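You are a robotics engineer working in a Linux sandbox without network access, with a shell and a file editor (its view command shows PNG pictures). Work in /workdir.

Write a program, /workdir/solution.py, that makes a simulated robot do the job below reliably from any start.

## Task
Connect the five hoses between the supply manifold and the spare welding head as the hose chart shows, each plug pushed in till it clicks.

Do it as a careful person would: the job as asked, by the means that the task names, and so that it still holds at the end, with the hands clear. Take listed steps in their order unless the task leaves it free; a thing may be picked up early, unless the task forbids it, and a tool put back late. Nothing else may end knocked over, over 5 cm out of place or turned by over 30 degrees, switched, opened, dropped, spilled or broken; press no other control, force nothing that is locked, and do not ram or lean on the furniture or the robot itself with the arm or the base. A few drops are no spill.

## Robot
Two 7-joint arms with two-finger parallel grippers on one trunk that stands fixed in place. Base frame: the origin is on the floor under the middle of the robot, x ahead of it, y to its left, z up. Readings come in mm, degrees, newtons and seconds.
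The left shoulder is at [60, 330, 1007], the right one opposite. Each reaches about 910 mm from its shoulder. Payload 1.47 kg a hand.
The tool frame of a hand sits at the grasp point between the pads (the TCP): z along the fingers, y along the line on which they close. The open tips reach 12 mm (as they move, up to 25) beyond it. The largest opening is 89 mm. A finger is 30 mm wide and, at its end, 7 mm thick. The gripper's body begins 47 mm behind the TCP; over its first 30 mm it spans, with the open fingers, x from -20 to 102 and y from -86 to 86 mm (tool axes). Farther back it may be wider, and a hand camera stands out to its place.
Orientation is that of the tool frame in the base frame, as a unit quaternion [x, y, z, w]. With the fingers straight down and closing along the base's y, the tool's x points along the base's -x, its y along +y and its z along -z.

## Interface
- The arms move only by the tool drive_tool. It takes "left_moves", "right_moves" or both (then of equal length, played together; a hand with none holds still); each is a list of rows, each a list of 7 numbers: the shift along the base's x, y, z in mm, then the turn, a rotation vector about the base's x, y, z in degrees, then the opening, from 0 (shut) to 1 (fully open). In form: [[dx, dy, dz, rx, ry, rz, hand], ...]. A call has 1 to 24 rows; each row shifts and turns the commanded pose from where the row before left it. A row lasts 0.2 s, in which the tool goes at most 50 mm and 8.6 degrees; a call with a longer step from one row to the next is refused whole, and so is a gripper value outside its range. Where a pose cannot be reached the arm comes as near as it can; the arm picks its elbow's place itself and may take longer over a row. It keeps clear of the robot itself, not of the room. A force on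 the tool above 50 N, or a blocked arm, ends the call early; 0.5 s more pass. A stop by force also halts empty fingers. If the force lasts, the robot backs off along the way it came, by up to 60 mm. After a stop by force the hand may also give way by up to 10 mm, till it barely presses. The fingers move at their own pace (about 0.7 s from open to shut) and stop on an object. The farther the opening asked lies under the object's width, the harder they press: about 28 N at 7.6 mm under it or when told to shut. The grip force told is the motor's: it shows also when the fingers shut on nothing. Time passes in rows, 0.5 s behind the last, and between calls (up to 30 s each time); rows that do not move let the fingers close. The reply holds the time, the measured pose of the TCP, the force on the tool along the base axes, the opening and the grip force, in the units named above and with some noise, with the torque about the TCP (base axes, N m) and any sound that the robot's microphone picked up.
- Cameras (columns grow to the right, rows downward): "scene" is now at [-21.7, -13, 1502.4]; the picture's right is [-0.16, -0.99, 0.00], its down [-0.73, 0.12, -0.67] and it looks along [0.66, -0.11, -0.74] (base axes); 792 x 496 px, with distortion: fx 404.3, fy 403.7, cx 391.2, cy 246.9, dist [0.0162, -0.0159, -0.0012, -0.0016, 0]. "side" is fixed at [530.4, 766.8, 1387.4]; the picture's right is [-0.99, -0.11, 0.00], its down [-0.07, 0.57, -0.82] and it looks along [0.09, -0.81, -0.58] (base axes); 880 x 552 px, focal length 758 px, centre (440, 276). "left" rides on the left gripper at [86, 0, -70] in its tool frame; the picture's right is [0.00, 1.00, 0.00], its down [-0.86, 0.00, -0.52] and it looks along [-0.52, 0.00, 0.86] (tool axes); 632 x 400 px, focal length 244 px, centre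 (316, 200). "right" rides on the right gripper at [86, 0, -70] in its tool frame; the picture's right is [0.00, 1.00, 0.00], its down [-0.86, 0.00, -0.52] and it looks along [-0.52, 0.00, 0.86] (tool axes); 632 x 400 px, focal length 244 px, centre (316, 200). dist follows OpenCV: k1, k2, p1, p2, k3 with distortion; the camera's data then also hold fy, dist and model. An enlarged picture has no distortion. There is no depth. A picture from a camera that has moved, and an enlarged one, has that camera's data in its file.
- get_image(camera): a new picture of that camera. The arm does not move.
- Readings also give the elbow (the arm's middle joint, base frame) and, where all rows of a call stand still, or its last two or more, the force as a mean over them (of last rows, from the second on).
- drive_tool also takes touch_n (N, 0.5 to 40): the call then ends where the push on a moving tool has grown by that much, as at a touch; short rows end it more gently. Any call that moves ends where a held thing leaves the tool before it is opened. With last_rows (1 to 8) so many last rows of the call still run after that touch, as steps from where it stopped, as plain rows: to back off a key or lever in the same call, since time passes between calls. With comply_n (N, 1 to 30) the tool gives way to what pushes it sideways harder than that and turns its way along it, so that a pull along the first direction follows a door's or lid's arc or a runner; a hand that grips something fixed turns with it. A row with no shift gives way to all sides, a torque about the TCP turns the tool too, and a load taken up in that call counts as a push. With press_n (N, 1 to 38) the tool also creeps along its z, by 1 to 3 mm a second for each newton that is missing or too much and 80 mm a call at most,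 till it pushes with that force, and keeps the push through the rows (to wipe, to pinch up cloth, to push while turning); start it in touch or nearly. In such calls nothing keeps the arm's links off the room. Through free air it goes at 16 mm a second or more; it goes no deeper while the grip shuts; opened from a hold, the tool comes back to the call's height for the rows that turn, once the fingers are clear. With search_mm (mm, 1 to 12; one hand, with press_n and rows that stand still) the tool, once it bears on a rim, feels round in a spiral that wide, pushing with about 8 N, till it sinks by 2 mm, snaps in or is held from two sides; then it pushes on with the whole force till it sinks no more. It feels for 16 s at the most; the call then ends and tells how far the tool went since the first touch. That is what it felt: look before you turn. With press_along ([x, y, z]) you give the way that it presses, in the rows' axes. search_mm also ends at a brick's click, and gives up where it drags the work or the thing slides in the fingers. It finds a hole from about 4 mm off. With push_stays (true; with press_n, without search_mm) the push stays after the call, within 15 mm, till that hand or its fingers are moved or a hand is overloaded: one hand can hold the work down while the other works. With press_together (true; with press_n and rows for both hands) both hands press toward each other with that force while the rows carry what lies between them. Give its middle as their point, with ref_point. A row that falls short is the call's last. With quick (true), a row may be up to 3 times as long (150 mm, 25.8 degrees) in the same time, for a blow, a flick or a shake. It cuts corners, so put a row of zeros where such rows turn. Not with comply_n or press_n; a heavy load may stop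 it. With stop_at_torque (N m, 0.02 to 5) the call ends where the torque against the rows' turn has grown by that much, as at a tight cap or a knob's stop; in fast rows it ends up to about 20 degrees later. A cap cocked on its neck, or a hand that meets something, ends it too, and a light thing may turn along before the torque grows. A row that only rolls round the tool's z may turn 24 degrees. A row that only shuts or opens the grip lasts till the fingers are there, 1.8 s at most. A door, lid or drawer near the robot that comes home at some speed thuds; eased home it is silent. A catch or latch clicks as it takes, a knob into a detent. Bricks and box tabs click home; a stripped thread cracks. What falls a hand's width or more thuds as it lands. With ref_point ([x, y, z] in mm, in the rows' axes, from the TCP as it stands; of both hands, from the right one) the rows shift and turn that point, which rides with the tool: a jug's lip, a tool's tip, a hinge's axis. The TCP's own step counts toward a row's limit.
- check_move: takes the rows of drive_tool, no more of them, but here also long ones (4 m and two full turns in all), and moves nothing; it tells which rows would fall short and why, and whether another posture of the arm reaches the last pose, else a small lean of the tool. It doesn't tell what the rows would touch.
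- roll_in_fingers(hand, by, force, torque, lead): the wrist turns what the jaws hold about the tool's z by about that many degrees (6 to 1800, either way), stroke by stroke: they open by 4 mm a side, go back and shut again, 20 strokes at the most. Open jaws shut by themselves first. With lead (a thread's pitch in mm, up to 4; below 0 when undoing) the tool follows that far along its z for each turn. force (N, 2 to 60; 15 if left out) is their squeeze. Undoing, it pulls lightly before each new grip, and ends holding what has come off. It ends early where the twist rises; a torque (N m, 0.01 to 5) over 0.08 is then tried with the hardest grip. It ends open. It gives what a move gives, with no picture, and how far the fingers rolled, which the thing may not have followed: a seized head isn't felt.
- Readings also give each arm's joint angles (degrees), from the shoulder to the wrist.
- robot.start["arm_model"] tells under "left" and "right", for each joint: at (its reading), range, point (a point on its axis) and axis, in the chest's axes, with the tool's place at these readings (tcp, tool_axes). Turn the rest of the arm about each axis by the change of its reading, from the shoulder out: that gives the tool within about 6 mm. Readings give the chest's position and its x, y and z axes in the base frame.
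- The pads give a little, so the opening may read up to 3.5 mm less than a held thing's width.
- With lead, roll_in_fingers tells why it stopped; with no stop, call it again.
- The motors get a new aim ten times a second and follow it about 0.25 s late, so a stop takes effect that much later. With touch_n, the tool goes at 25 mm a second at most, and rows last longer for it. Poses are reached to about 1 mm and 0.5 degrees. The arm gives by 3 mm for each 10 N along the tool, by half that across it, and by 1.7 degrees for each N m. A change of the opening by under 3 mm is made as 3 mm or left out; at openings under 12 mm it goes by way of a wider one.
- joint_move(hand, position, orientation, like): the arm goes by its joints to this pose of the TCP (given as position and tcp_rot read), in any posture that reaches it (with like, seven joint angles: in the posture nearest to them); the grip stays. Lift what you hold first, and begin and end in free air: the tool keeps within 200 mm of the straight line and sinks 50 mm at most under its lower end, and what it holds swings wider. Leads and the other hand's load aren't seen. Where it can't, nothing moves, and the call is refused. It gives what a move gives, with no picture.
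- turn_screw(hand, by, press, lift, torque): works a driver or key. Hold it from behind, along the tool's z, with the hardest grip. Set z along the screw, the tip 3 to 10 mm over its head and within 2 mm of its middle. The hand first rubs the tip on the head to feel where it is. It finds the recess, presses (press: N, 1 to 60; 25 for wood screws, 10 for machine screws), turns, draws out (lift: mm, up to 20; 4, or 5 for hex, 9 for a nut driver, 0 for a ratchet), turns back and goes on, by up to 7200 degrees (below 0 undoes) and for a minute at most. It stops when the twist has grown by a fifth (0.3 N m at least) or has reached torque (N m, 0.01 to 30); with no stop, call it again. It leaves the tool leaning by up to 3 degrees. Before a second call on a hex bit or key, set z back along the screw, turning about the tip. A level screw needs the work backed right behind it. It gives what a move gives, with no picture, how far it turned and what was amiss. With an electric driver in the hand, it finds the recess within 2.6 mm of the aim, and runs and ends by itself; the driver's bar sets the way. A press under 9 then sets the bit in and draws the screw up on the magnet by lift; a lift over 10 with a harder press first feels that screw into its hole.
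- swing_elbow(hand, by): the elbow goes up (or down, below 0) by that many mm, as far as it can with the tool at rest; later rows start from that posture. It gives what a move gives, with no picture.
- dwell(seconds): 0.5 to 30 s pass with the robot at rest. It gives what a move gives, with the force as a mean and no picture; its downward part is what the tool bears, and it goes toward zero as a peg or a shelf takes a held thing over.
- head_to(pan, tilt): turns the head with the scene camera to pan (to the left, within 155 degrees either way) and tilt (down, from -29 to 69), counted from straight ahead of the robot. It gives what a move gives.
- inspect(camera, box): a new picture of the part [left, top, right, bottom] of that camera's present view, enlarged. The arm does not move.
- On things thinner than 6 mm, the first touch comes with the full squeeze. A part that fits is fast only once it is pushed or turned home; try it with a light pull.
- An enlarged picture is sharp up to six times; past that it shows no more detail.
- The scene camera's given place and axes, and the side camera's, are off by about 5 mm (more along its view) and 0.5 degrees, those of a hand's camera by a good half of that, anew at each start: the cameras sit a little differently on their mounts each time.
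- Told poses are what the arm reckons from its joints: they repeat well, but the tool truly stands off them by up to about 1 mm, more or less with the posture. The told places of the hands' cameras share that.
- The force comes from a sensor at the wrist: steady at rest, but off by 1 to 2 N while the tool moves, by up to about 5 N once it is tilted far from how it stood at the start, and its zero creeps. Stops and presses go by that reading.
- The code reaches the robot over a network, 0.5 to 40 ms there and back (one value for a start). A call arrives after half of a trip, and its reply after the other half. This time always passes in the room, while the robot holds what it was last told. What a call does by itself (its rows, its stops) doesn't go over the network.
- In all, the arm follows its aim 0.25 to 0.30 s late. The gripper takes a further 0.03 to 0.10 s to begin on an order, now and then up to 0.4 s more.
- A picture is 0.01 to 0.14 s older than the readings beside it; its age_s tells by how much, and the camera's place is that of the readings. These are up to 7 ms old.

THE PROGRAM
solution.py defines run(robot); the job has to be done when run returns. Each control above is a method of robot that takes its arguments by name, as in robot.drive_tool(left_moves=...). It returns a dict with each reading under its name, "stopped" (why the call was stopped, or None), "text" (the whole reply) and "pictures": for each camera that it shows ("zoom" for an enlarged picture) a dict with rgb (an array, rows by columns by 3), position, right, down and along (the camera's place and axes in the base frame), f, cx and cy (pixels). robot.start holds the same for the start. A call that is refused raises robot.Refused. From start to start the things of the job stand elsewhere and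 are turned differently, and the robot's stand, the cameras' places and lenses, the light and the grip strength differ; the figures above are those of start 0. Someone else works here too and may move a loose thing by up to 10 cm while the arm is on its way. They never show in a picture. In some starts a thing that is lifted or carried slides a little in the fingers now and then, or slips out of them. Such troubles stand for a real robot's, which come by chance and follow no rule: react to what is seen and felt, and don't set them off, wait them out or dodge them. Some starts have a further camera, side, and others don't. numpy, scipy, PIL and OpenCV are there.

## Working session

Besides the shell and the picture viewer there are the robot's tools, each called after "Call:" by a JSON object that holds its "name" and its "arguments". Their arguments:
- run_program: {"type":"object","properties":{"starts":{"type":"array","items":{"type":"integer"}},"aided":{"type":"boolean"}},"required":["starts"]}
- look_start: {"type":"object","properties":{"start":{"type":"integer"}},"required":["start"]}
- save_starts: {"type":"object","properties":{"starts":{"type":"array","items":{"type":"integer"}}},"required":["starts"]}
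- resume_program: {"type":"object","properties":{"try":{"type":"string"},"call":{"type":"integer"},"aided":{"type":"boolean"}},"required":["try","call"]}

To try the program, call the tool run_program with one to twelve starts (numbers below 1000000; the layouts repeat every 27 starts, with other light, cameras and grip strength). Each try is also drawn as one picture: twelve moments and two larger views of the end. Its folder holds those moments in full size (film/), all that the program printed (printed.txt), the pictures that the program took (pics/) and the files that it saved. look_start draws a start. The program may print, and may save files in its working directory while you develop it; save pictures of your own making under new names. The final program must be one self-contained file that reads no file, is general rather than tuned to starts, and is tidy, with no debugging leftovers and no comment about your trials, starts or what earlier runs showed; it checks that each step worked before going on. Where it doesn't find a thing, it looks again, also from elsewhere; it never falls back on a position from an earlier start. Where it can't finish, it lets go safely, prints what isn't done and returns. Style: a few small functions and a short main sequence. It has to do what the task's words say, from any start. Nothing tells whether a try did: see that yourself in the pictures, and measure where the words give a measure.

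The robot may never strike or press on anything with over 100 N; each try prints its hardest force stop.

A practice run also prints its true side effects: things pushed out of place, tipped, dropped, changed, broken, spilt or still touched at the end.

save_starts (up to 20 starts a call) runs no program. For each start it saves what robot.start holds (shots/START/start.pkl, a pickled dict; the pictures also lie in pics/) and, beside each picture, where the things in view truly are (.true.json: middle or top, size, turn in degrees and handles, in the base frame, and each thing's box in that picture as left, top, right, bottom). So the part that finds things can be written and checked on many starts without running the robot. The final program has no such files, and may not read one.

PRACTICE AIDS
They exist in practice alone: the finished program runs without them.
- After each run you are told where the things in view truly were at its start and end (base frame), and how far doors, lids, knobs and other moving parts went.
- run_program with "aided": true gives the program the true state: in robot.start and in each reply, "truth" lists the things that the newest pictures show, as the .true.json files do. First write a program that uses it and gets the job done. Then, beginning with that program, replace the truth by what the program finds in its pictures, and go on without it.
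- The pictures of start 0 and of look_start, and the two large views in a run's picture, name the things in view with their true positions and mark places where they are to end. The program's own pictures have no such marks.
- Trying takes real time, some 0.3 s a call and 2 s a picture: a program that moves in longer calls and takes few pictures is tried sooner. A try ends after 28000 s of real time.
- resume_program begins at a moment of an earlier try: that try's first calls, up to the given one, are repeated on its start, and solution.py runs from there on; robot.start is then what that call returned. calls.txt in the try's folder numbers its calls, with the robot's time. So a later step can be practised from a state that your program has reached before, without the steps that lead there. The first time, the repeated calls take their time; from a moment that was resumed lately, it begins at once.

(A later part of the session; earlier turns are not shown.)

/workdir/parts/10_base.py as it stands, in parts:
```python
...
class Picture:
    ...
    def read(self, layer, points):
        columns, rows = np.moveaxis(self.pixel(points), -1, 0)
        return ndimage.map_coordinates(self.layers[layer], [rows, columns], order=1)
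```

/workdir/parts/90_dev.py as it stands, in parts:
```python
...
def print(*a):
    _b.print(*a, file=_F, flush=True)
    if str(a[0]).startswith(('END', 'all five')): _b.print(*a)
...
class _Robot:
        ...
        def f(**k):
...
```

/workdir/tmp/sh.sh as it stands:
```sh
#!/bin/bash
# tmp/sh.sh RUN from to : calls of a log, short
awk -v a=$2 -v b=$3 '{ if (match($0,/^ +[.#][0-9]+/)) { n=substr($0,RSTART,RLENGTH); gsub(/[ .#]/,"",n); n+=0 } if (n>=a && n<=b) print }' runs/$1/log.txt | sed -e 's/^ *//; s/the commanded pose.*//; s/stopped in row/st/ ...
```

```bash
cd /workdir && cat tmp/push.py | head -30; grep -n -B7 "push_home" runs/031_start4/log.txt | sed -e 's/ q\[[^]]*\]//; s/  */ /g' | cut -c1-130 | grep -v "inspect\|fit_sleeve" | head -40;  grep -n -B7 "push_home" runs/031_start0/log.txt | sed -e 's/ q\[[^]]*\]//; s/  */ /g' | cut -c1-130 | grep -v "inspect\|fit_sleeve" | head -18
```

```text
import sys,re,glob,ast
import numpy as np
np.set_printoptions(precision=1,suppress=True)
for run in sorted(glob.glob('runs/%s_start*'%sys.argv[1]),key=lambda r:int(r.split('start')[1])):
    L=open(run+'/log.txt').read().split('\n');st=None
    for i,l in enumerate(L):
        if 'recheck_plug' in l:
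            m=re.search(r'ERR \[(.*?)\] tilt (\d+)',L[i-1]);h=re.search(r'Plug\(\[(.*?)\].*pitch(\S+)',l)
            st=dict(E=m[1].split() if m else '',t=m[2] if m else '',H=h[1].split(),p=h[2],ev=[]);k=0
        m=re.search(r'\.(\d+) t\d+ ([lr]) n\d+ d\[.*?\] (T9 |P12 |P30 |P1 |)-> (\[.*?\]) F(\[.*?\]) gap(\S+)',l)
        if m and st is not None:
            p=np.array(ast.literal_eval(m[4]));F=np.array(ast.literal_eval(m[5]));k+=1
            if k==2: p0=p
            if m[3]: st['ev'].append('%s(%s)%s'%(m[3].strip(),','.join('%.1f'%v for v in p-p0-[2,0,0]),'F%d,%d,%d'%tuple(F) if m[3]=='P30 ' else ''))
        if 'push_home' in l and st:
            ok='True' in l
            if not ok or (len(sys.argv)>2 and np.random.rand()<float(sys.argv[2])): print(run.split('start')[1],re.search(r'#\d+',l)[0],'OK ' if ok else 'NO ',h and '', 'E',','.join(st['E']),'t',st['t'],'H',','.join(st['H']),'p',st['p'],' '.join(st['ev']))
            st=None
78- #60 t144 recheck_plug -> Plug([ 5. 0.3 24.2] yaw-0.0 pitch12.5 1.00) 
79- .61 t145 l n3 d[13.3 -0.6 -3.5] -> [681.8, 124.2, 817.9] F[-0.5, 0.0, -0.6] gap14.0 
80- .62 t146 l n2 d[ 3.5 -0. 0.2] -> [684.8, 124.0, 818.1] F[-0.7, 0.0, -0.5] gap14.0 
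81- .63 t150 l n14 d[14. -0. 0.] T9 -> [694.8, 123.7, 818.1] F[-1.0, 0.4, -0.6] gap14.0 ['stopped in row 14 (left hand): TOUCH; th
82- .64 t152 l n8 d[0. 0. 0.] P29 -> [703.9, 123.3, 817.1] F[-29.1, 6.6, -0.6] gap14.0 ['heard: snap']
83- .65 t153 l n5 d[0. 0. 0.] P1 -> [703.3, 123.8, 816.2] F[0.8, -1.2, -10.6] gap14.0 
84: #65 t153 push_home -> True 
--
90- #69 t163 recheck_plug -> Plug([ 5.2 -0.1 20.3] yaw0.0 pitch12.1 1.00) 
91- .70 t164 r n4 d[16.1 -0.7 -1.2] -> [682.9, -206.8, 816.0] F[0.2, 0.5, 0.2] gap14.0 
92- .71 t165 r n2 d[ 4. 0.3 -0. ] -> [686.1, -206.9, 815.7] F[-0.7, 0.6, 0.1] gap14.0 
93- .72 t168 r n14 d[14. 0.1 0. ] T9 -> [695.6, -208.1, 815.9] F[-1.1, -1.0, 0.5] gap14.0 ['stopped in row 13 (right hand): TOUCH;
94- .73 t170 r n8 d[0. 0. 0.] P29 -> [703.4, -207.8, 815.3] F[-32.4, -5.9, 3.7] gap14.0 ['heard: snap']
95- .74 t172 r n5 d[0. 0. 0.] P1 -> [703.3, -207.9, 814.5] F[-1.6, -2.3, -4.2] gap14.0 
96: #74 t172 push_home -> True 
--
196- .154 t405 l n2 d[0. 0. 0.] P12 -> [689.8, 219.0, 819.1] F[-1.4, 0.1, -0.5] gap14.0 ['the left tool went since the first touch
197- .155 t407 l n8 d[0. 0. 0.] P29 -> [691.0, 218.8, 820.3] F[-31.3, 3.8, 7.0] gap14.0 
198- .156 t409 l n8 d[0. 0. 0.] P29 -> [693.4, 218.7, 821.4] F[-32.2, 3.5, 5.4] gap14.0 
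199- .157 t412 l n8 d[0. 0. 0.] P29 -> [695.3, 219.0, 815.4] F[-30.4, 2.6, 2.5] gap14.0 
200- .158 t414 l n8 d[0. 0. 0.] P29 -> [701.6, 219.3, 818.2] F[-29.2, 2.4, -3.5] gap14.0 
201- .159 t416 l n8 d[0. 0. 0.] P29 -> [703.4, 219.1, 812.8] F[-30.2, 2.2, -1.1] gap14.0 ['heard: snap']
202- .160 t418 l n5 d[0. 0. 0.] P1 -> [702.6, 219.6, 812.0] F[-0.2, -1.1, -13.3] gap14.0 
203: #160 t418 push_home -> True 
--
209- #164 t426 recheck_plug -> Plug([ 5.5 0.2 19.5] yaw-0.0 pitch12.0 1.00) 
210- .165 t428 r n4 d[16.7 0. -0.4] -> [682.0, -110.3, 814.6] F[-0.7, 0.7, 0.1] gap13.6 
211- .166 t429 r n3 d[4.3 0.1 0.5] -> [686.1, -110.2, 815.6] F[-1.0, 1.0, -0.2] gap13.6 
212- .167 t431 r n14 d[14. 0.1 0. ] T9 -> [687.9, -109.6, 815.1] F[-1.5, 1.1, 0.1] gap13.6 ['stopped in row 7 (right hand): TOUCH;
213- .168 t437 r n2 d[0. 0. 0.] P12 -> [696.9, -112.6, 814.9] F[-0.8, 1.1, -0.4] gap13.6 ['the right tool went since the first tou
214- .169 t439 r n8 d[0. 0. 0.] P29 -> [702.9, -112.4, 815.1] F[-31.6, -5.7, 5.0] gap13.6 ['heard: snap']
215- .170 t441 r n5 d[0. 0. 0.] P1 -> [702.7, -113.0, 814.2] F[0.7, 1.4, -3.8] gap13.6 
216: #170 t441 push_home -> True 
--
313- #249 t695 recheck_plug -> Plug([13.6 0.2 17.7] yaw0.0 pitch40.1 0.83) 
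314- .250 t696 l n3 d[10.9 -0.4 -1.3] -> [669.7, 269.0, 800.1] F[-0.8, -0.1, -1.4] gap13.6 
315- .251 t698 l n3 d[ 4.2 -0.9 0.2] -> [674.3, 267.9, 800.4] F[-1.3, 0.3, -1.1] gap13.6 
316- .252 t700 l n14 d[14. -0. 0.] T9 -> [680.4, 267.6, 799.3] F[-2.0, 0.2, -1.6] gap13.6 ['stopped in row 13 (left hand): TOUCH; 
317- .253 t703 l n8 d[0. 0. 0.] P29 -> [684.3, 267.5, 800.5] F[-30.2, 1.2, 0.8] gap13.6 
318- .254 t705 l n8 d[0. 0. 0.] P29 -> [690.9, 267.5, 803.9] F[-31.4, 1.3, -0.4] gap13.6 ['heard: snap']
122- #93 t241 recheck_plug -> Plug([ 9. -0. 19.] yaw0.0 pitch33.7 1.00) 
123- .94 t242 l n3 d[13.2 0.5 1.5] -> [672.6, 269.0, 807.7] F[-0.2, -0.1, 0.1] gap13.9 
124- .95 t243 l n3 d[ 4.9 -0.7 0.1] -> [677.2, 267.9, 807.8] F[-0.1, -0.5, -0.1] gap13.9 
125- .96 t246 l n14 d[14. -0. 0.] T9 -> [681.0, 268.0, 807.8] F[0.0, -0.2, -0.1] gap13.9 ['stopped in row 9 (left hand): TOUCH; th
126- .97 t249 l n2 d[0. 0. 0.] P12 -> [688.7, 267.8, 809.3] F[-0.2, -0.4, -0.1] gap13.9 ['the left tool went since the first touch
127- .98 t251 l n8 d[0. 0. 0.] P29 -> [694.6, 267.7, 809.2] F[-31.4, 1.5, 4.0] gap13.6 ['heard: snap']
128- .99 t252 l n5 d[0. 0. 0.] P1 -> [694.5, 267.9, 808.7] F[-1.7, -0.1, -4.0] gap13.6 
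129: #99 t252 push_home -> True 
--
140- .108 t276 r n2 d[0. 0. 0.] P12 -> [692.5, -64.1, 818.8] F[-0.3, -0.2, 0.0] gap13.9 ['the right tool went since the first touc
141- .109 t278 r n8 d[0. 0. 0.] P29 -> [693.6, -63.7, 819.6] F[-30.1, -7.6, 7.3] gap13.9 
142- .110 t280 r n8 d[0. 0. 0.] P29 -> [695.8, -63.8, 821.0] F[-32.3, -7.5, 5.7] gap13.9 
143- .111 t282 r n8 d[0. 0. 0.] P29 -> [697.2, -63.8, 815.8] F[-33.1, -7.8, 5.4] gap13.9 
144- .112 t284 r n8 d[0. 0. 0.] P29 -> [702.9, -64.0, 818.5] F[-28.7, -6.5, -2.6] gap13.9 
145- .113 t286 r n8 d[0. 0. 0.] P29 -> [704.3, -63.6, 812.5] F[-31.2, -7.3, 1.7] gap13.9 ['heard: snap']
146- .114 t288 r n5 d[0. 0. 0.] P1 -> [703.6, -63.9, 812.0] F[2.3, 1.5, -9.2] gap13.9 
147: #114 t288 push_home -> True 
--
```

```bash
cd /workdir && tmp/sh.sh 031_start19 26 97 | grep -v " n[0-9]* d\[" | head -40; cat > tmp/pv.py <<'E'
import sys,glob
from PIL import Image
run=sys.argv[1]; idx=[int(a) for a in sys.argv[2].split(',')]; cols=int(sys.argv[3]) if len(sys.argv)>3 else 3; H=int(sys.argv[4]) if len(sys.argv)>4 else 380
fs=[f for f in sorted(glob.glob('runs/%s/pics/*.png'%run),key=lambda f:int(f.split('/')[-1].split('_')[0])) if not f.split('/')[-1].startswith('000')]
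ims=[Image.open(fs[i]).convert('RGB') for i in idx]
ims=[i.resize((int(i.size[0]*H/i.size[1]),H)) for i in ims]
rows=[ims[i:i+cols] for i in range(0,len(ims),cols)]
W=max(sum(i.size[0]+4 for i in r) for r in rows)
o=Image.new('RGB',(W,(H+4)*len(rows)))
for k,r in enumerate(rows):
    x=0
    for i in r: o.paste(i,(x,k*(H+4))); x+=i.size[0]+4
o.save('tmp/a.png'); print([fs[i].split('/')[-1] for i in idx],o.size)
E
python3 tmp/pv.py 031_start19 11,12,13,14,15,16 3
```

```text
.26 inspect scene p10 
#26 t32 best_spot -> Spot(8.2 yellow right->HOSE [ 674. -252.] az90 tilt8 None) hang365 covered {'yellow','red'}
.28 get_image right p11 
#28 t37 confirm_spot -> Spot(11.5 yellow right->HOSE [ 674. -242.] az90 tilt8 None) hang375 
.39 dwell None [('y',[687,119,1234],52),('y',[703,19,969],28)]
.41 inspect left p12 [('y',[687,118,1232],52),('y',[706,20,970],29)]
.43 inspect left p13 [('y',[703,109,1231],51),('y',[713,7,970],29)]
#43 t90 RAISE the left hand does not see the yellow plug
.46 dwell None [('y',[768,34,1232],51),('y',[720,-56,972],28)]
.48 inspect left p14 [('y',[767,35,1232],51),('y',[720,-55,972],28)]
.50 inspect left p15 [('y',[768,34,1232],51),('y',[720,-55,972],29)]
#50 t108 RAISE the left hand does not see the yellow plug
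.52 t114 joint_move left 
.54 dwell None [('y',[696,110,1362],51),('y',[708,9,1102],28)]
.56 inspect left p16 [('y',[696,110,1362],51),('y',[708,9,1102],28)]
.58 inspect left p17 [('y',[696,110,1362],51),('y',[708,10,1103],29)]
#58 t131 RAISE the left hand does not see the yellow plug
.62 dwell None [('y',[696,110,1100],51),('y',[707,9,840],28)]
.64 inspect left p18 [('y',[696,110,1100],51),('y',[707,9,840],28)]
.66 inspect left p19 [('y',[696,110,1100],51),('y',[707,10,841],28)]
#66 t158 RAISE the left hand does not see the yellow plug
.68 t166 joint_move left 
.70 dwell None [('y',[741,74,1232],51),('y',[720,-26,972],28)]
.72 inspect left p20 [('y',[740,75,1231],51),('y',[720,-24,972],28)]
.74 inspect left p21 [('y',[740,75,1232],51),('y',[720,-24,972],28)]
#74 t183 RAISE the left hand does not see the yellow plug
.77 dwell None [('y',[780,-2,1101],50),('y',[711,-84,843],29)]
.79 inspect left p22 [('y',[773,20,1101],51),('y',[713,-64,841],28)]
.81 inspect left p23 [('y',[775,12,1100],50),('y',[703,-71,839],26)]
#81 t204 RAISE the left hand does not see the yellow plug
.83 t212 joint_move left 
#83 t212 RAISE the hanging yellow plug cannot be taken
setback: the hanging yellow plug cannot be taken
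.95 t261 joint_move right 
.96 inspect scene p24 
.97 inspect scene p25 
#97 t261 best_spot -> Spot(10.5 yellow right->HOSE [ 678. -418.] az-75 tilt0 None) hang435 covered {'white'}
['033_right.png', '052_zoom.png', '055_zoom.png', '062_zoom.png', '064_zoom.png', '073_zoom.png'] (1812, 768)
```

View /workdir/tmp/a.png

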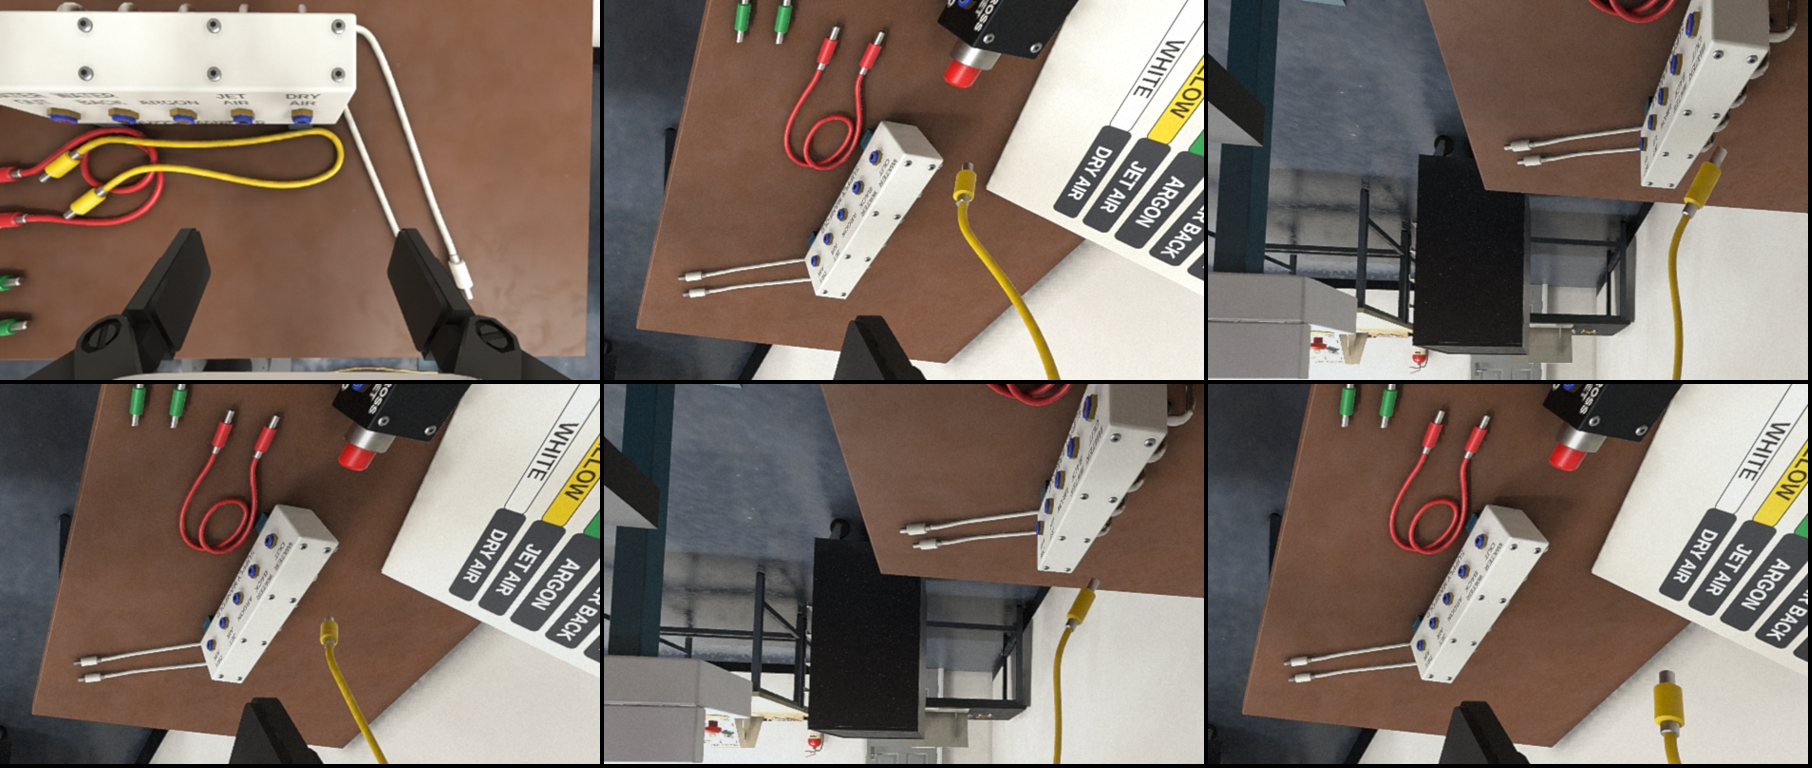

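```bash
cd /workdir && cat > tmp/hang2.py <<'E'
import sys,re,glob,ast
import numpy as np
out=[]
for pat in sys.argv[1:]:
  for run in sorted(glob.glob('runs/%s_start*'%pat),key=lambda r:int(r.split('start')[1])):
    L=open(run+'/log.txt').read().split('\n'); pos={};col=None;gap={}
    for i,l in enumerate(L):
        m=re.search(r'best_spot -> Spot\(\S+ (\w+)',l)
        if m: col=m[1][0]
        m=re.search(r'\.(\d+) t\d+ ([lr]) n\d+ d\[.*?\] \S* ?-> (\[.*?\]) F(\[.*?\]) gap(\S+)',l)
        if m: pos[m[2]]=np.array(ast.literal_eval(m[3])); gap[m[2]]=float(m[5]); last=m[2]
        m=re.search(r'\.(\d+) dwell None (\[.*\])',l)
        if m:
            T=[t for t in ast.literal_eval(m[2]) if t[0]==col]
            ok='ok '
            for k in L[i+1:i+40]:
                if 'RAISE' in k: ok='BAD'; break
                if ' n1 d[0. 0. 0.]' in k: break
            if not T: out.append('%s#%s %s none'%(run[5:],m[1],col)); continue
            t=min(T,key=lambda t:t[1][2]); d=np.array(t[1])-[*pos[last][:2],950]
            out.append('%s#%s %s%s %s %s t%d %s'%(run.split('start')[1],m[1],col,last,'H' if gap[last]<9 else 'P',d.round().astype(int).tolist(),t[2],ok))
for i in range(0,len(out),3): print(' | '.join(o.ljust(46) for o in out[i:i+3]))
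E
python3 tmp/hang2.py 031
```

```text
(no output)
```

```bash
cd /workdir && sed -i "s/dwell None (\\\\\[/dwell None +(\\\\[/" tmp/hang2.py && grep -n "dwell" tmp/hang2.py && python3 tmp/hang2.py 031
```

```text
12:        m=re.search(r'\.(\d+) dwell None +(\[.*\])',l)
0#53 bl H [76, -63, 57] t55 ok                 | 0#76 br P [-71, 41, -1] t35 ok                 | 0#136 rr P [-8, -16, -31] t24 ok              
0#206 yr H [81, 90, 3] t6 ok                   | 0#227 yl P [-14, -14, -25] t6 ok               | 0#276 gl H [81, -92, 3] t5 ok                 
0#297 gr P [-33, 13, -18] t6 ok                | 0#353 wr P [8, -30, -43] t5 ok                 | 1#43 bl P [10, 28, -41] t5 ok                 
1#100 rr P [-2, 21, -37] t23 ok                | 1#155 yr P [0, -24, -39] t15 ok                | 1#211 gl P [10, 29, -40] t5 ok                
1#266 wr P [8, -32, -45] t5 ok                 | 2#39 yr H [43, 51, 5] t5 ok                    | 2#59 yl P [-57, 12, -37] t8 ok                
2#109 bl H [79, -70, 21] t26 ok                | 2#133 br P [-67, 8, -18] t6 ok                 | 2#184 rr H [84, 68, -1] t4 BAD                
2#203 rr H [114, 27, 2] t5 BAD                 | 2#211 rr H [91, 82, 134] t6 BAD                | 2#219 rr H [85, 84, -129] t6 ok               
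2#240 rl P [-28, 8, 57] t1 ok                  | 2#289 gl H [36, -36, 98] t21 ok                | 2#309 gr P [34, -18, -34] t15 ok              
4#43 yl P [13, 19, -40] t5 ok                  | 4#92 rr H [93, 66, 2] t12 BAD                  | 4#112 rr H [108, 17, 1] t11 ok                
4#133 rl P [-43, -11, -17] t4 ok               | 4#188 bl H [50, -32, 165] t71 BAD              | 4#195 bl H [60, 5, 166] t71 BAD               
4#203 bl H [52, -30, 166] t71 BAD              | 4#210 bl H [52, -29, 36] t71 ok                | 4#231 br P [-69, 32, 35] t101 ok              
4#329 wr P [10, -27, -45] t5 ok                | 4#529 gl H [-9, -15, -32] t6 ok                | 4#551 gr P [-17, -41, -41] t6 ok              
5#43 rr P [2, -8, -47] t19 ok                  | 5#92 bl H [60, -66, 10] t13 ok                 | 5#113 br P [-45, 20, -34] t4 ok               
5#174 yr P [8, -29, -42] t5 ok                 | 5#225 gl H [57, -65, 2] t3 ok                  | 5#245 gr P [-30, -12, -48] t6 ok              
5#303 wr P [13, -25, -44] t5 ok                | 8#43 yl P [-32, -6, -44] t5 ok                 | 8#97 bl P [-16, 32, -53] t13 ok               
8#147 rr H [61, 61, -4] t4 ok                  | 8#171 rl P [-47, 3, -40] t8 ok                 | 8#227 gl P [9, 30, -43] t5 ok                 
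8#282 wr P [38, -42, -37] t10 ok               | 13#43 rr P [8, -30, -40] t5 ok                 | 13#92 bl H [61, -61, 4] t5 ok                 
13#112 br P [-49, -9, -38] t9 ok               | 13#163 yr H [86, 85, 3] t5 ok                  | 13#183 yl P [-38, -2, -24] t7 ok              
13#234 gl H [85, -69, 5] t5 ok                 | 13#254 gr P [-43, -2, -31] t6 ok               | 13#313 wr P [7, -32, -43] t5 ok               
16#39 bl H [69, -49, 7] t11 ok                 | 16#60 br P [-56, -6, -37] t2 ok                | 16#112 rr H [64, 72, -7] t8 ok                
16#132 rl P [-27, 13, -52] t7 ok               | 16#187 yr P [7, -31, -43] t5 ok                | 16#238 gl H [65, -86, 18] t28 ok              
16#263 gr P [-34, 24, -27] t15 BAD             | 16#270 gr P [-54, 41, -23] t13 ok              | 16#326 wr P [4, -19, -50] t8 ok               
17#43 rr P [-27, -13, -50] t27 ok              | 17#97 yr P [7, -31, -42] t5 ok                 | 17#181 gl H [54, -34, 13] t7 ok               
17#206 gr P [-38, 1, -48] t6 ok                | 17#256 bl H [86, -78, 13] t5 ok                | 17#277 br P [-41, 0, -26] t8 ok               
17#332 wr P [7, -32, -45] t5 ok                | 19#39 yr H [93, 57, 19] t28 BAD                | 19#46 yr H [109, -15, 22] t28 BAD             
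19#54 yr H [99, 49, 152] t28 BAD               | 19#62 yr H [98, 49, -110] t28 BAD              | 19#70 yr H [109, 14, 22] t28 BAD              
19#77 yr H [102, -44, -107] t29 BAD            | 19#110 yr H [86, 53, 28] t26 ok                | 19#131 yl P [-35, -40, -29] t15 BAD           
19#138 yl P [-43, -45, -25] t12 ok             | 19#194 rr P [12, -33, 142] t5 BAD              | 19#201 rr P [-8, -33, 143] t5 BAD             
19#208 rr P [13, -34, 144] t6 BAD              | 19#216 rr P [13, -32, 13] t6 ok                | 19#266 bl H [88, -77, -3] t5 ok               
19#287 br P [-44, -14, -32] t7 BAD             | 19#294 br P [-30, 21, -32] t7 ok               | 19#345 gl H [81, -85, 4] t5 ok                
19#369 gr P [-34, 9, -19] t6 ok                | 19#425 wr P [10, -29, -46] t5 ok               | 21#43 yl P [-32, -6, -43] t5 ok               
21#94 rr H [76, 64, 1] t5 ok                   | 21#114 rl P [-46, 4, -38] t8 ok                | 21#166 bl H [46, -37, 9] t5 ok                
21#188 br P [-50, -1, -39] t19 ok              | 21#238 gl H [81, -80, 5] t5 ok                 | 21#259 gr P [-38, 5, -35] t6 ok               
21#315 wr P [-31, 6, -44] t5 ok                | 22#39 bl H [65, -65, 15] t20 ok                | 22#59 br P [-61, -1, -32] t5 ok               
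22#109 yr H [83, 89, 1] t6 ok                  | 22#137 yl P [-21, -20, -29] t6 ok              | 22#224 rr H [86, 92, 2] t7 ok                 
22#249 rl P [-43, 2, -24] t7 ok                | 22#303 gl P [10, 31, -44] t5 ok                | 22#358 wr P [-31, 7, -48] t5 ok               
22#414 wl P [-28, 41, -40] t6 ok              
```

```bash
cd /workdir && tmp/sh.sh 031_start16 255 268 | cut -c1-150; tmp/sh.sh 031_start19 131 135 | grep -v " n[0-9]* d\[";  tmp/sh.sh 031_start19 287 291 | grep -v " n[0-9]* d\["; tmp/sh.sh 031_start2 184 200 | grep -v " n[0-9]* d\[" | sed -e "s/,('w'.*//"
```

```text
.255 t734 l n21 d[ 0. 28.9 -206.1] T7 -> [610.1,100.8,880.8] F[-0.4,-1,1.1] gap5.3 
.255 t734 r n21 d[-30. -22.4 -52.4] T7 -> [611.1,-101.6,880.1] F[0.1,-0.4,0.2] gap13.9 
.256 t734 l n1 d[0. 0. 0.] -> [610.2,100.9,880.9] F[0,-0.8,1] gap25.2 
.257 t739 l n9 d[ 0.1 0.5 90. ] T7 -> [610.2,102,970.9] F[-0.1,-1.2,1] gap25.7 
#258 t742 SOUND ['heard: thud']
.258 t742 l n12 d[-270.2 378. 29.1] -> [339.4,480.7,999.8] F[-0.2,-1.4,1] gap88.7 ['heard: thud']
.259 t744 joint_move left 
.260 t753 r n24 d[ -0.4 24.6 236. ] T7 -> [611.8,-77.5,1115.4] F[-0.2,0.2,-0.5] gap13.6 
.261 t763 r n24 d[ -0.4 24.6 236. ] T7 -> [611.9,-54.6,1350.5] F[-0.5,0.1,-0.5] gap13.6 
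.262 t769 r n12 d[ -0.2 12.3 118. ] T7 -> [611.2,-42.2,1468.4] F[-0.3,0.2,-0.6] gap13.6 
.263 dwell None [('g',[632,-21,1473],148),('g',[577,-18,923],15)]
.264 t777 l n15 d[ 99.1 -392.1 226.9] -> [438.7,89.4,1226.2] F[0.3,-0.9,1] gap88.7 
.265 inspect left p55 [('g',[632,-21,1473],148),('g',[530,-64,927],14)]
.266 t780 l n7 d[191. 68.9 -89.9] -> [629.9,156.8,1136.6] F[0.1,-0.6,1.3] gap88.7 
.267 inspect left p56 [('g',[632,-21,1473],148),('g',[559,-52,923],16)]
#267 t780 RAISE the left hand does not see the green plug
.268 t785 l n17 d[-289.9 323.2 -136.6] -> [338.9,480.8,1000.5] F[0,-1.2,1.1] gap88.7 
.131 dwell None [('y',[575,-1,921],15),('y',[627,20,1475],152)]
.133 inspect right p31 [('y',[580,30,920],16),('y',[627,21,1475],152)]
.135 inspect right p32 [('y',[531,32,925],11),('y',[627,21,1475],152)]
#135 t396 RAISE the right hand does not see the yellow plug
.287 dwell None [('b',[628,-23,1474],152),('b',[565,-55,918],7)]
.289 inspect left p63 [('b',[628,-23,1474],152),('b',[551,-39,921],9)]
.291 inspect left p64 [('b',[628,-23,1474],152),('b',[572,-40,918],7)]
#291 t839 RAISE the left hand does not see the blue plug
.184 dwell None [('r',[695,28,949],4),('r',[715,74,1112],16)
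.186 inspect left p40 [('r',[696,46,953],6),('r',[714,77,1112],16)
.188 inspect left p41 [('r',[708,36,953],6),('r',[724,67,1113],16)
#188 t529 fit_sleeve -> Plug([709.8 33.5 947.8] yaw-15.5 pitch-79.4 0.73) ERR [ 2.9 -2.8 -11. ] tilt 6
.190 inspect left p42 [('r',[705,40,953],6),('r',[721,70,1111],16)
.192 inspect left p43 [('r',[708,33,953],6),('r',[723,67,1111],16)
#192 t534 fit_sleeve -> Plug([706.4 35.6 960.4] yaw40 pitch-83.6 0.81) ERR [-1.1 3.1 1.4] tilt 6
.194 inspect left p44 [('r',[702,34,951],6),('r',[725,63,1108],16)
.196 inspect left p45 [('r',[692,47,952],6),('r',[717,70,1108],15)
#196 t539 fit_sleeve -> Plug([691.4 42.4 967.1] yaw-90.7 pitch6.4 0.62) ERR [ -0.7 -10.6 15.8] tilt 6
.198 inspect left p46 [('r',[701,40,953],6),('r',[721,66,1108],15)
.200 inspect left p47 [('r',[699,42,953],6),('r',[714,73,1109],16)
#200 t544 fit_sleeve -> Plug([698.9 40.6 959.2] yaw-9.1 pitch-83.3 0.79) ERR [ 0.6 -1.5 0.2] tilt 6
#200 t544 RAISE the red plug does not hang still
```

```bash
cd /workdir && tmp/sh.sh 031_start4 272 310 | cut -c1-170 | grep -v "inspect scene"; grep -n "p[0-9]* " runs/031_start4/log.txt | sed -n '1,200p' | grep -E "\.(274|291|298|377|395|409|426|475|488|505|518) " | cut -c1-60
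```

```text
#272 t744 best_spot -> Spot(25.5 green left->HOSE [600. 92.] az-113 tilt0 None) hang520 covered {'yellow','green'}
.273 t748 l n12 d[ 219.7 -388.8 -113.6] -> [561.2,91,886.2] F[-0.6,0.3,-1] gap88.8 
.274 get_image left p62 
#274 t748 confirm_spot -> Spot(13.3 green left->HOSE [642. 186.] az-112 tilt8 None) hang427 
.275 t752 l n17 d[ 77.3 95. -16.2] -> [636.6,187.5,869.1] F[-0.3,0.2,-0.6] gap24.4 
.276 t754 l n3 d[ 1.9 -1.5 -56. ] T7 -> [638.6,185.4,812.6] F[-0.4,0.6,-0.1] gap24.4 
.277 t760 l n24 d[ -0.1 0.6 -48.9] T4 -> [638.7,185.5,767.6] F[-0.2,0.6,0.2] gap24.8 ['st 23 (left hand): TOUCH; 
.278 t760 l n1 d[ 0. 0. -1.2] -> [638.7,185.5,767.5] F[-0.3,0.6,1.9] gap24.8 
.279 t762 l n1 d[0. 0. 0.] -> [638.2,185.3,766.3] F[-0.9,-0.5,-0.2] gap5.2 
.280 t763 l n3 d[ 0. 0. 25.] T7 -> [638.4,186.1,790.4] F[-0.5,0.2,-1.7] gap5.2 
.281 t765 l n9 d[-28.4 -0.8 79.6] T7 -> [636.9,188,803.5] F[3.1,1.3,-3.1] gap5.2 ['st 3 (left hand): TOUCH; 
#281 t765 RAISE the left hand did not arrive (st 3 (left hand): the force 
setback: the left hand did not arrive (st 3 (left hand): the force on the tool changed by as much as was asked; 
.282 t765 r n1 d[ 0.6 -0.3 -0.1] -> [340.9,-479.8,999.8] F[-0.4,0.1,-0.3] gap88.4 
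.283 t767 l n24 d[ 1.9 118.2 47.1] T7 -> [638.6,200.7,807] F[4.5,-0.5,-4] gap5.2 ['st 5 (left hand): TOUCH; 
#283 t767 RAISE the left hand did not arrive (st 5 (left hand): the force 
.284 t769 l n1 d[0. 0. 0.] -> [639.2,200.8,806.9] F[-0.2,0.3,-0.3] gap25.2 
.285 t773 l n10 d[-10.4 -1.7 89.4] T7 -> [626.9,198.5,897] F[0.1,0.2,-0.7] gap25.2 
.286 t776 l n14 d[-286.9 281.5 103. ] -> [339.5,480.4,1000.4] F[0.4,0.5,-0.8] gap88.8 
.287 t778 joint_move left 
#289 t778 best_spot -> Spot(13.8 green left->HOSE [648. 218.] az-119 tilt15 None) hang409 covered {'yellow','green'}
.290 t782 l n10 d[ 268.4 -262.3 -113.5] -> [608.2,218.3,886.3] F[-0.4,0.7,-1] gap88.8 
.291 get_image left p65 [('r',[717,220,798],88)]
#291 t782 RAISE no place to grip the green hose where it was seen
setback: no place to grip the green hose where it was seen
.292 t783 l n1 d[ 0. 0. 13.7] -> [607.3,218.4,900] F[-0.9,0.1,-0.9] gap88.8 
.293 t785 l n10 d[-267.3 261.6 100. ] -> [340.9,480,1000.2] F[0.2,0.4,-0.3] gap88.8 
.294 t786 r n1 d[-0.9 -0.2 0.2] -> [339.5,-479.6,999.9] F[-0.4,0.3,-0.5] gap88.4 
#296 t786 best_spot -> Spot(16.7 green left->HOSE [646. 216.] az-112 tilt15 None) hang412 covered {'yellow','green'}
.297 t790 l n10 d[ 265.6 -264. -113.8] -> [606.7,217.2,886.5] F[-0.4,0,-0.9] gap88.8 
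.298 get_image left p68 [('r',[717,220,798],88)]
#298 t790 RAISE no place to grip the green hose where it was seen
setback: no place to grip the green hose where it was seen
.299 t792 l n1 d[ 0. 0. 13.5] -> [606.8,216.4,899.6] F[-0.7,0.4,-1.2] gap88.8 
.300 t795 l n10 d[-266.8 263.6 100.4] -> [339.1,480.2,999] F[0.3,0.5,-0.6] gap88.8 
.301 t795 r n1 d[ 0.5 -0.4 0.1] -> [339.7,-480.7,1000] F[0.2,0.4,-0.2] gap88.4 
#303 t795 best_spot -> Spot(19.7 green left->HOSE [646. 216.] az-112 tilt15 None) hang412 covered {'yellow','green'}
.304 t799 l n10 d[ 267.4 -264.2 -112.6] -> [606.4,215.9,886.7] F[-1,0.2,-0.9] gap88.8 
.305 get_image left p71 [('r',[717,220,798],88)]
#305 t799 RAISE no place to grip the green hose where it was seen
setback: no place to grip the green hose where it was seen
.306 t800 l n1 d[ 0. 0. 13.3] -> [606.3,215.8,899.5] F[-0.8,0.3,-1.3] gap88.8 
.307 t802 l n10 d[-266.3 264.2 100.5] -> [340.4,479.3,1000.4] F[0.3,0.3,-0.5] gap88.8 
.308 t803 r n1 d[0.3 0.7 0. ] -> [340.6,-479.6,1000.1] F[0.1,0.1,-0.2] gap88.4 
#310 t803 best_spot -> Spot(2 white right->plug [ 589. -401.] az-165 tilt12 Plug([ 584. -402. 747.] yaw-165 pitch0 1.05)) hang520 covered {'yellow','green'}
343:      .274 get_image left p62 
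365:      .291 get_image left p65 [('r', [717.0, 220.0, 798.
375:      .298 get_image left p68 [('r', [717.0, 220.0, 798.
479:      .377 get_image left p88 [('r', [717.0, 220.0, 798.
502:      .395 get_image left p91 [('r', [717.0, 220.0, 798.
520:      .409 get_image left p94 [('r', [717.0, 220.0, 798.
542:      .426 get_image left p97 [('r', [717.0, 220.0, 798.
612:      .475 get_image left p118 [('r', [717.0, 220.0, 798
629:      .488 get_image left p121 [('r', [717.0, 220.0, 798
651:      .505 get_image left p126 [('r', [717.0, 220.0, 798
668:      .518 get_image left p129 [('r', [717.0, 220.0, 798
```

```bash
cd /workdir && python3 tmp/pv.py 031_start4 11,62,65,88,94,129 3
```

```text
['034_left.png', '320_left.png', '338_left.png', '428_left.png', '461_left.png', '574_left.png'] (1812, 768)
```

View /workdir/tmp/a.png

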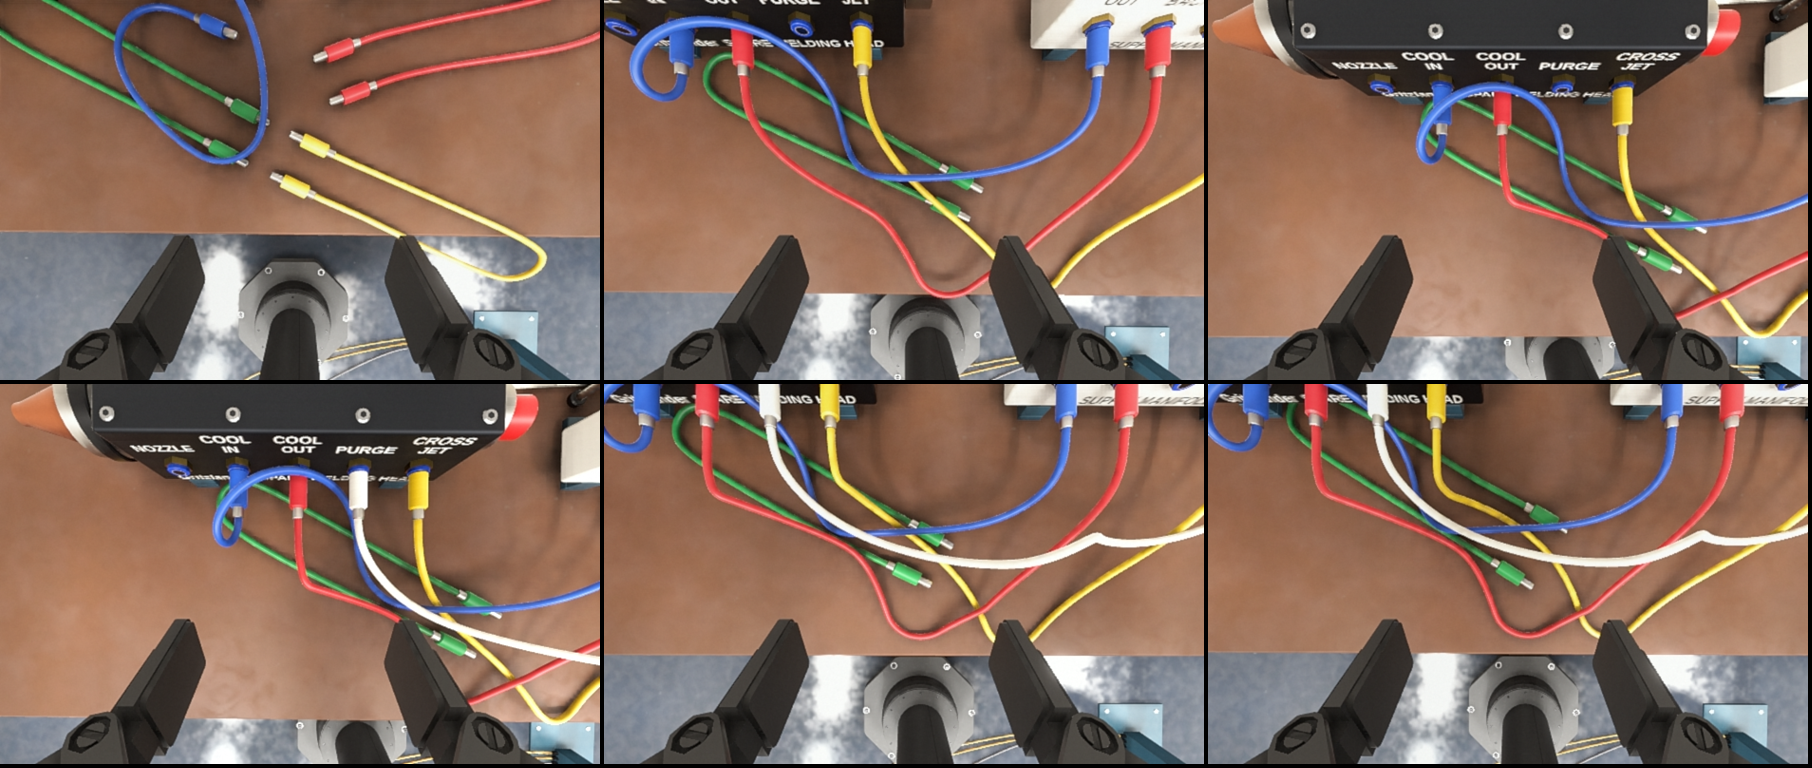

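```bash
cd /workdir && grep -l "slipped" runs/*/log.txt; grep -h "left the\|leaves\|slid" runs/0[23]*/log.txt | cut -c1-220 | head; cat tmp/t7.py; cat tmp/ed.py
```

```text
      .119 t256 l n3 d[ 0.  0. 25.] T7 -> [639.3, 104.3, 793.6] F[-0.2, 0.3, 0.1] gap0.0 q[13, 36, 16, 101, -50, 41, 95] ['stopped in row 3 (left hand): the held thing left the tool; the commanded pose is now the measure
setback: the left hand did not arrive (stopped in row 3 (left hand): the held thing left the tool; the commanded pose is now the measured one)
      .388 t879 r n19 d[ -2.8   0.  182.2] T7 -> [613.1, -123.1, 814.8] F[0.4, 0.0, 0.0] gap0.0 q[-27, 48, 55, 98, -33, 52, -62] ['stopped in row 3 (right hand): the held thing left the tool; the commanded pose is now th
setback: the right hand did not arrive (stopped in row 3 (right hand): the held thing left the tool; the commanded pose is now the measured one)
      .407 t914 r n19 d[ -0.3   0.  182.7] T7 -> [610.2, -121.9, 812.7] F[0.3, 0.0, 0.0] gap0.0 q[-28, 49, 56, 98, -34, 54, -64] ['stopped in row 3 (right hand): the held thing left the tool; the commanded pose is now th
setback: the right hand did not arrive (stopped in row 3 (right hand): the held thing left the tool; the commanded pose is now the measured one)
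      .61 t94 l n3 d[ 0.  0. 25.] T7 -> [562.2, 26.4, 792.6] F[0.1, -0.2, 0.2] gap0.0 q[6, 43, 36, 94, -42, 60, 126] ['stopped in row 3 (left hand): the held thing left the tool; the commanded pose is now the measured on
setback: the left hand did not arrive (stopped in row 3 (left hand): the held thing left the tool; the commanded pose is now the measured one)
      .166 t401 r n3 d[ 0.  0. 25.] T7 -> [592.7, -75.7, 792.2] F[0.1, 0.0, -0.2] gap0.0 q[-31, 63, 69, 99, -56, 58, -42] ['stopped in row 3 (right hand): the held thing left the tool; the commanded pose is now the measu
setback: the right hand did not arrive (stopped in row 3 (right hand): the held thing left the tool; the commanded pose is now the measured one)
import sys,re,time;sys.path.insert(0,'/workdir/tmp')
from survey import *
from multiprocessing import Pool
def states(run):
    L=open(f'runs/{run}/log.txt').read().split('\n');last=[];out=[]
    B=[np.array(re.search(r'\[(.*?)\]',l).group(1).split(),float) for l in L if 'fit_ports -> Block' in l]
    sh=[B[0]-B[2],B[1]-B[3]] if run>='026' else [B[0]-B[1],B[2]-B[3]]
    done=set();col=None;n=0
    for l in L:
        m=re.search(r'inspect scene p(\d+)',l)
        if m: last=last[-1:]+[int(m.group(1))]
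        if 'push_home' in l and col:
            n+=1
            if n>=2: done.add(col)
        if 'best_spot' in l:
            out.append((run,last,sh,set(done)));m=re.search(r'Spot\(\S+ (\S+)',l);col=m and m.group(1);n=0
    return out
k=1900/3/1040
P=grid(np.arange(830,420,-1/k),np.arange(520,-520,-1/k),[745])[:,:,0];h=P.shape[1]//2
def px(p): return int((520-p[1])*k),int((830-p[0])*k)
def one(a):
    run,p,sh,done=a;fs=pics(run)
    sc=[Picture(load(fs[i]),d) for i,d in zip(p,sh)]
    b=Bench({s:Block(np.array([725.5,y,798])+PORT_STEPS[:,None]*Y,X) for s,y in (('left',220),('right',-160))})
    b.plugged={(c,s):True for c in done for s in SIDE}
    t=time.time();best=b.best_spot(sc);t=time.time()-t
    im=np.hstack([rect(fs[p[0]],sh[0],P[:,:h]),rect(fs[p[1]],sh[1],P[:,h:])]);im=np.clip(im*1.1,0,255).astype(np.uint8)
    area=level_patch(np.array([660,0,TABLE_Z]),220,560)
    for c in filter(b.open_sides,CHART):
        for e in b.ends[c]: cv2.circle(im,px(e),2,(0,0,0),-1)
        S=b.spots(sc,c,area)
        if not S: continue
        s=min(S,key=lambda s:s.cost);col=(255,0,255) if c==best.colour else (255,255,0)
        cv2.circle(im,px(s.tips),9,col,1);cv2.line(im,px(s.tips),px(s.tips+30*s.rotation.apply(X)),col,1)
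        cv2.putText(im,'%s%.0f'%(s.hand[0],s.cost)+('' if s.plug else ' h%d'%s.hang),tuple(np.add(px(s.tips),(8,-8))),0,.42,(255,255,255),1,cv2.LINE_AA)
    cv2.putText(im,run[4:]+' cov '+''.join(c[0] for c in b.covered if c not in done)+' %.1fs'%t,(3,im.shape[0]-5),0,.5,(255,255,255),1,cv2.LINE_AA)
    return im
if sys.argv[1]=='init': A=[states(runs[s])[0] for s in range(int(sys.argv[2]),int(sys.argv[3]))]
else: A=[states(sys.argv[1]+'_start'+w.split(':')[0])[int(i)] for w in sys.argv[2:] for i in w.split(':')[1].split(',')]
montage(Pool(2).map(one,A),'tmp/a.png',3)
def sub(f,a,b):
    s=open(f).read(); assert a in s,(f,a); open(f,'w').write(s.replace(a,b))
B='parts/10_base.py';P='parts/20_ports.py';G='parts/30_plugs.py';A='parts/40_arm.py';C='parts/50_cell.py';S='parts/60_steps.py';D='parts/90_dev.py'
```

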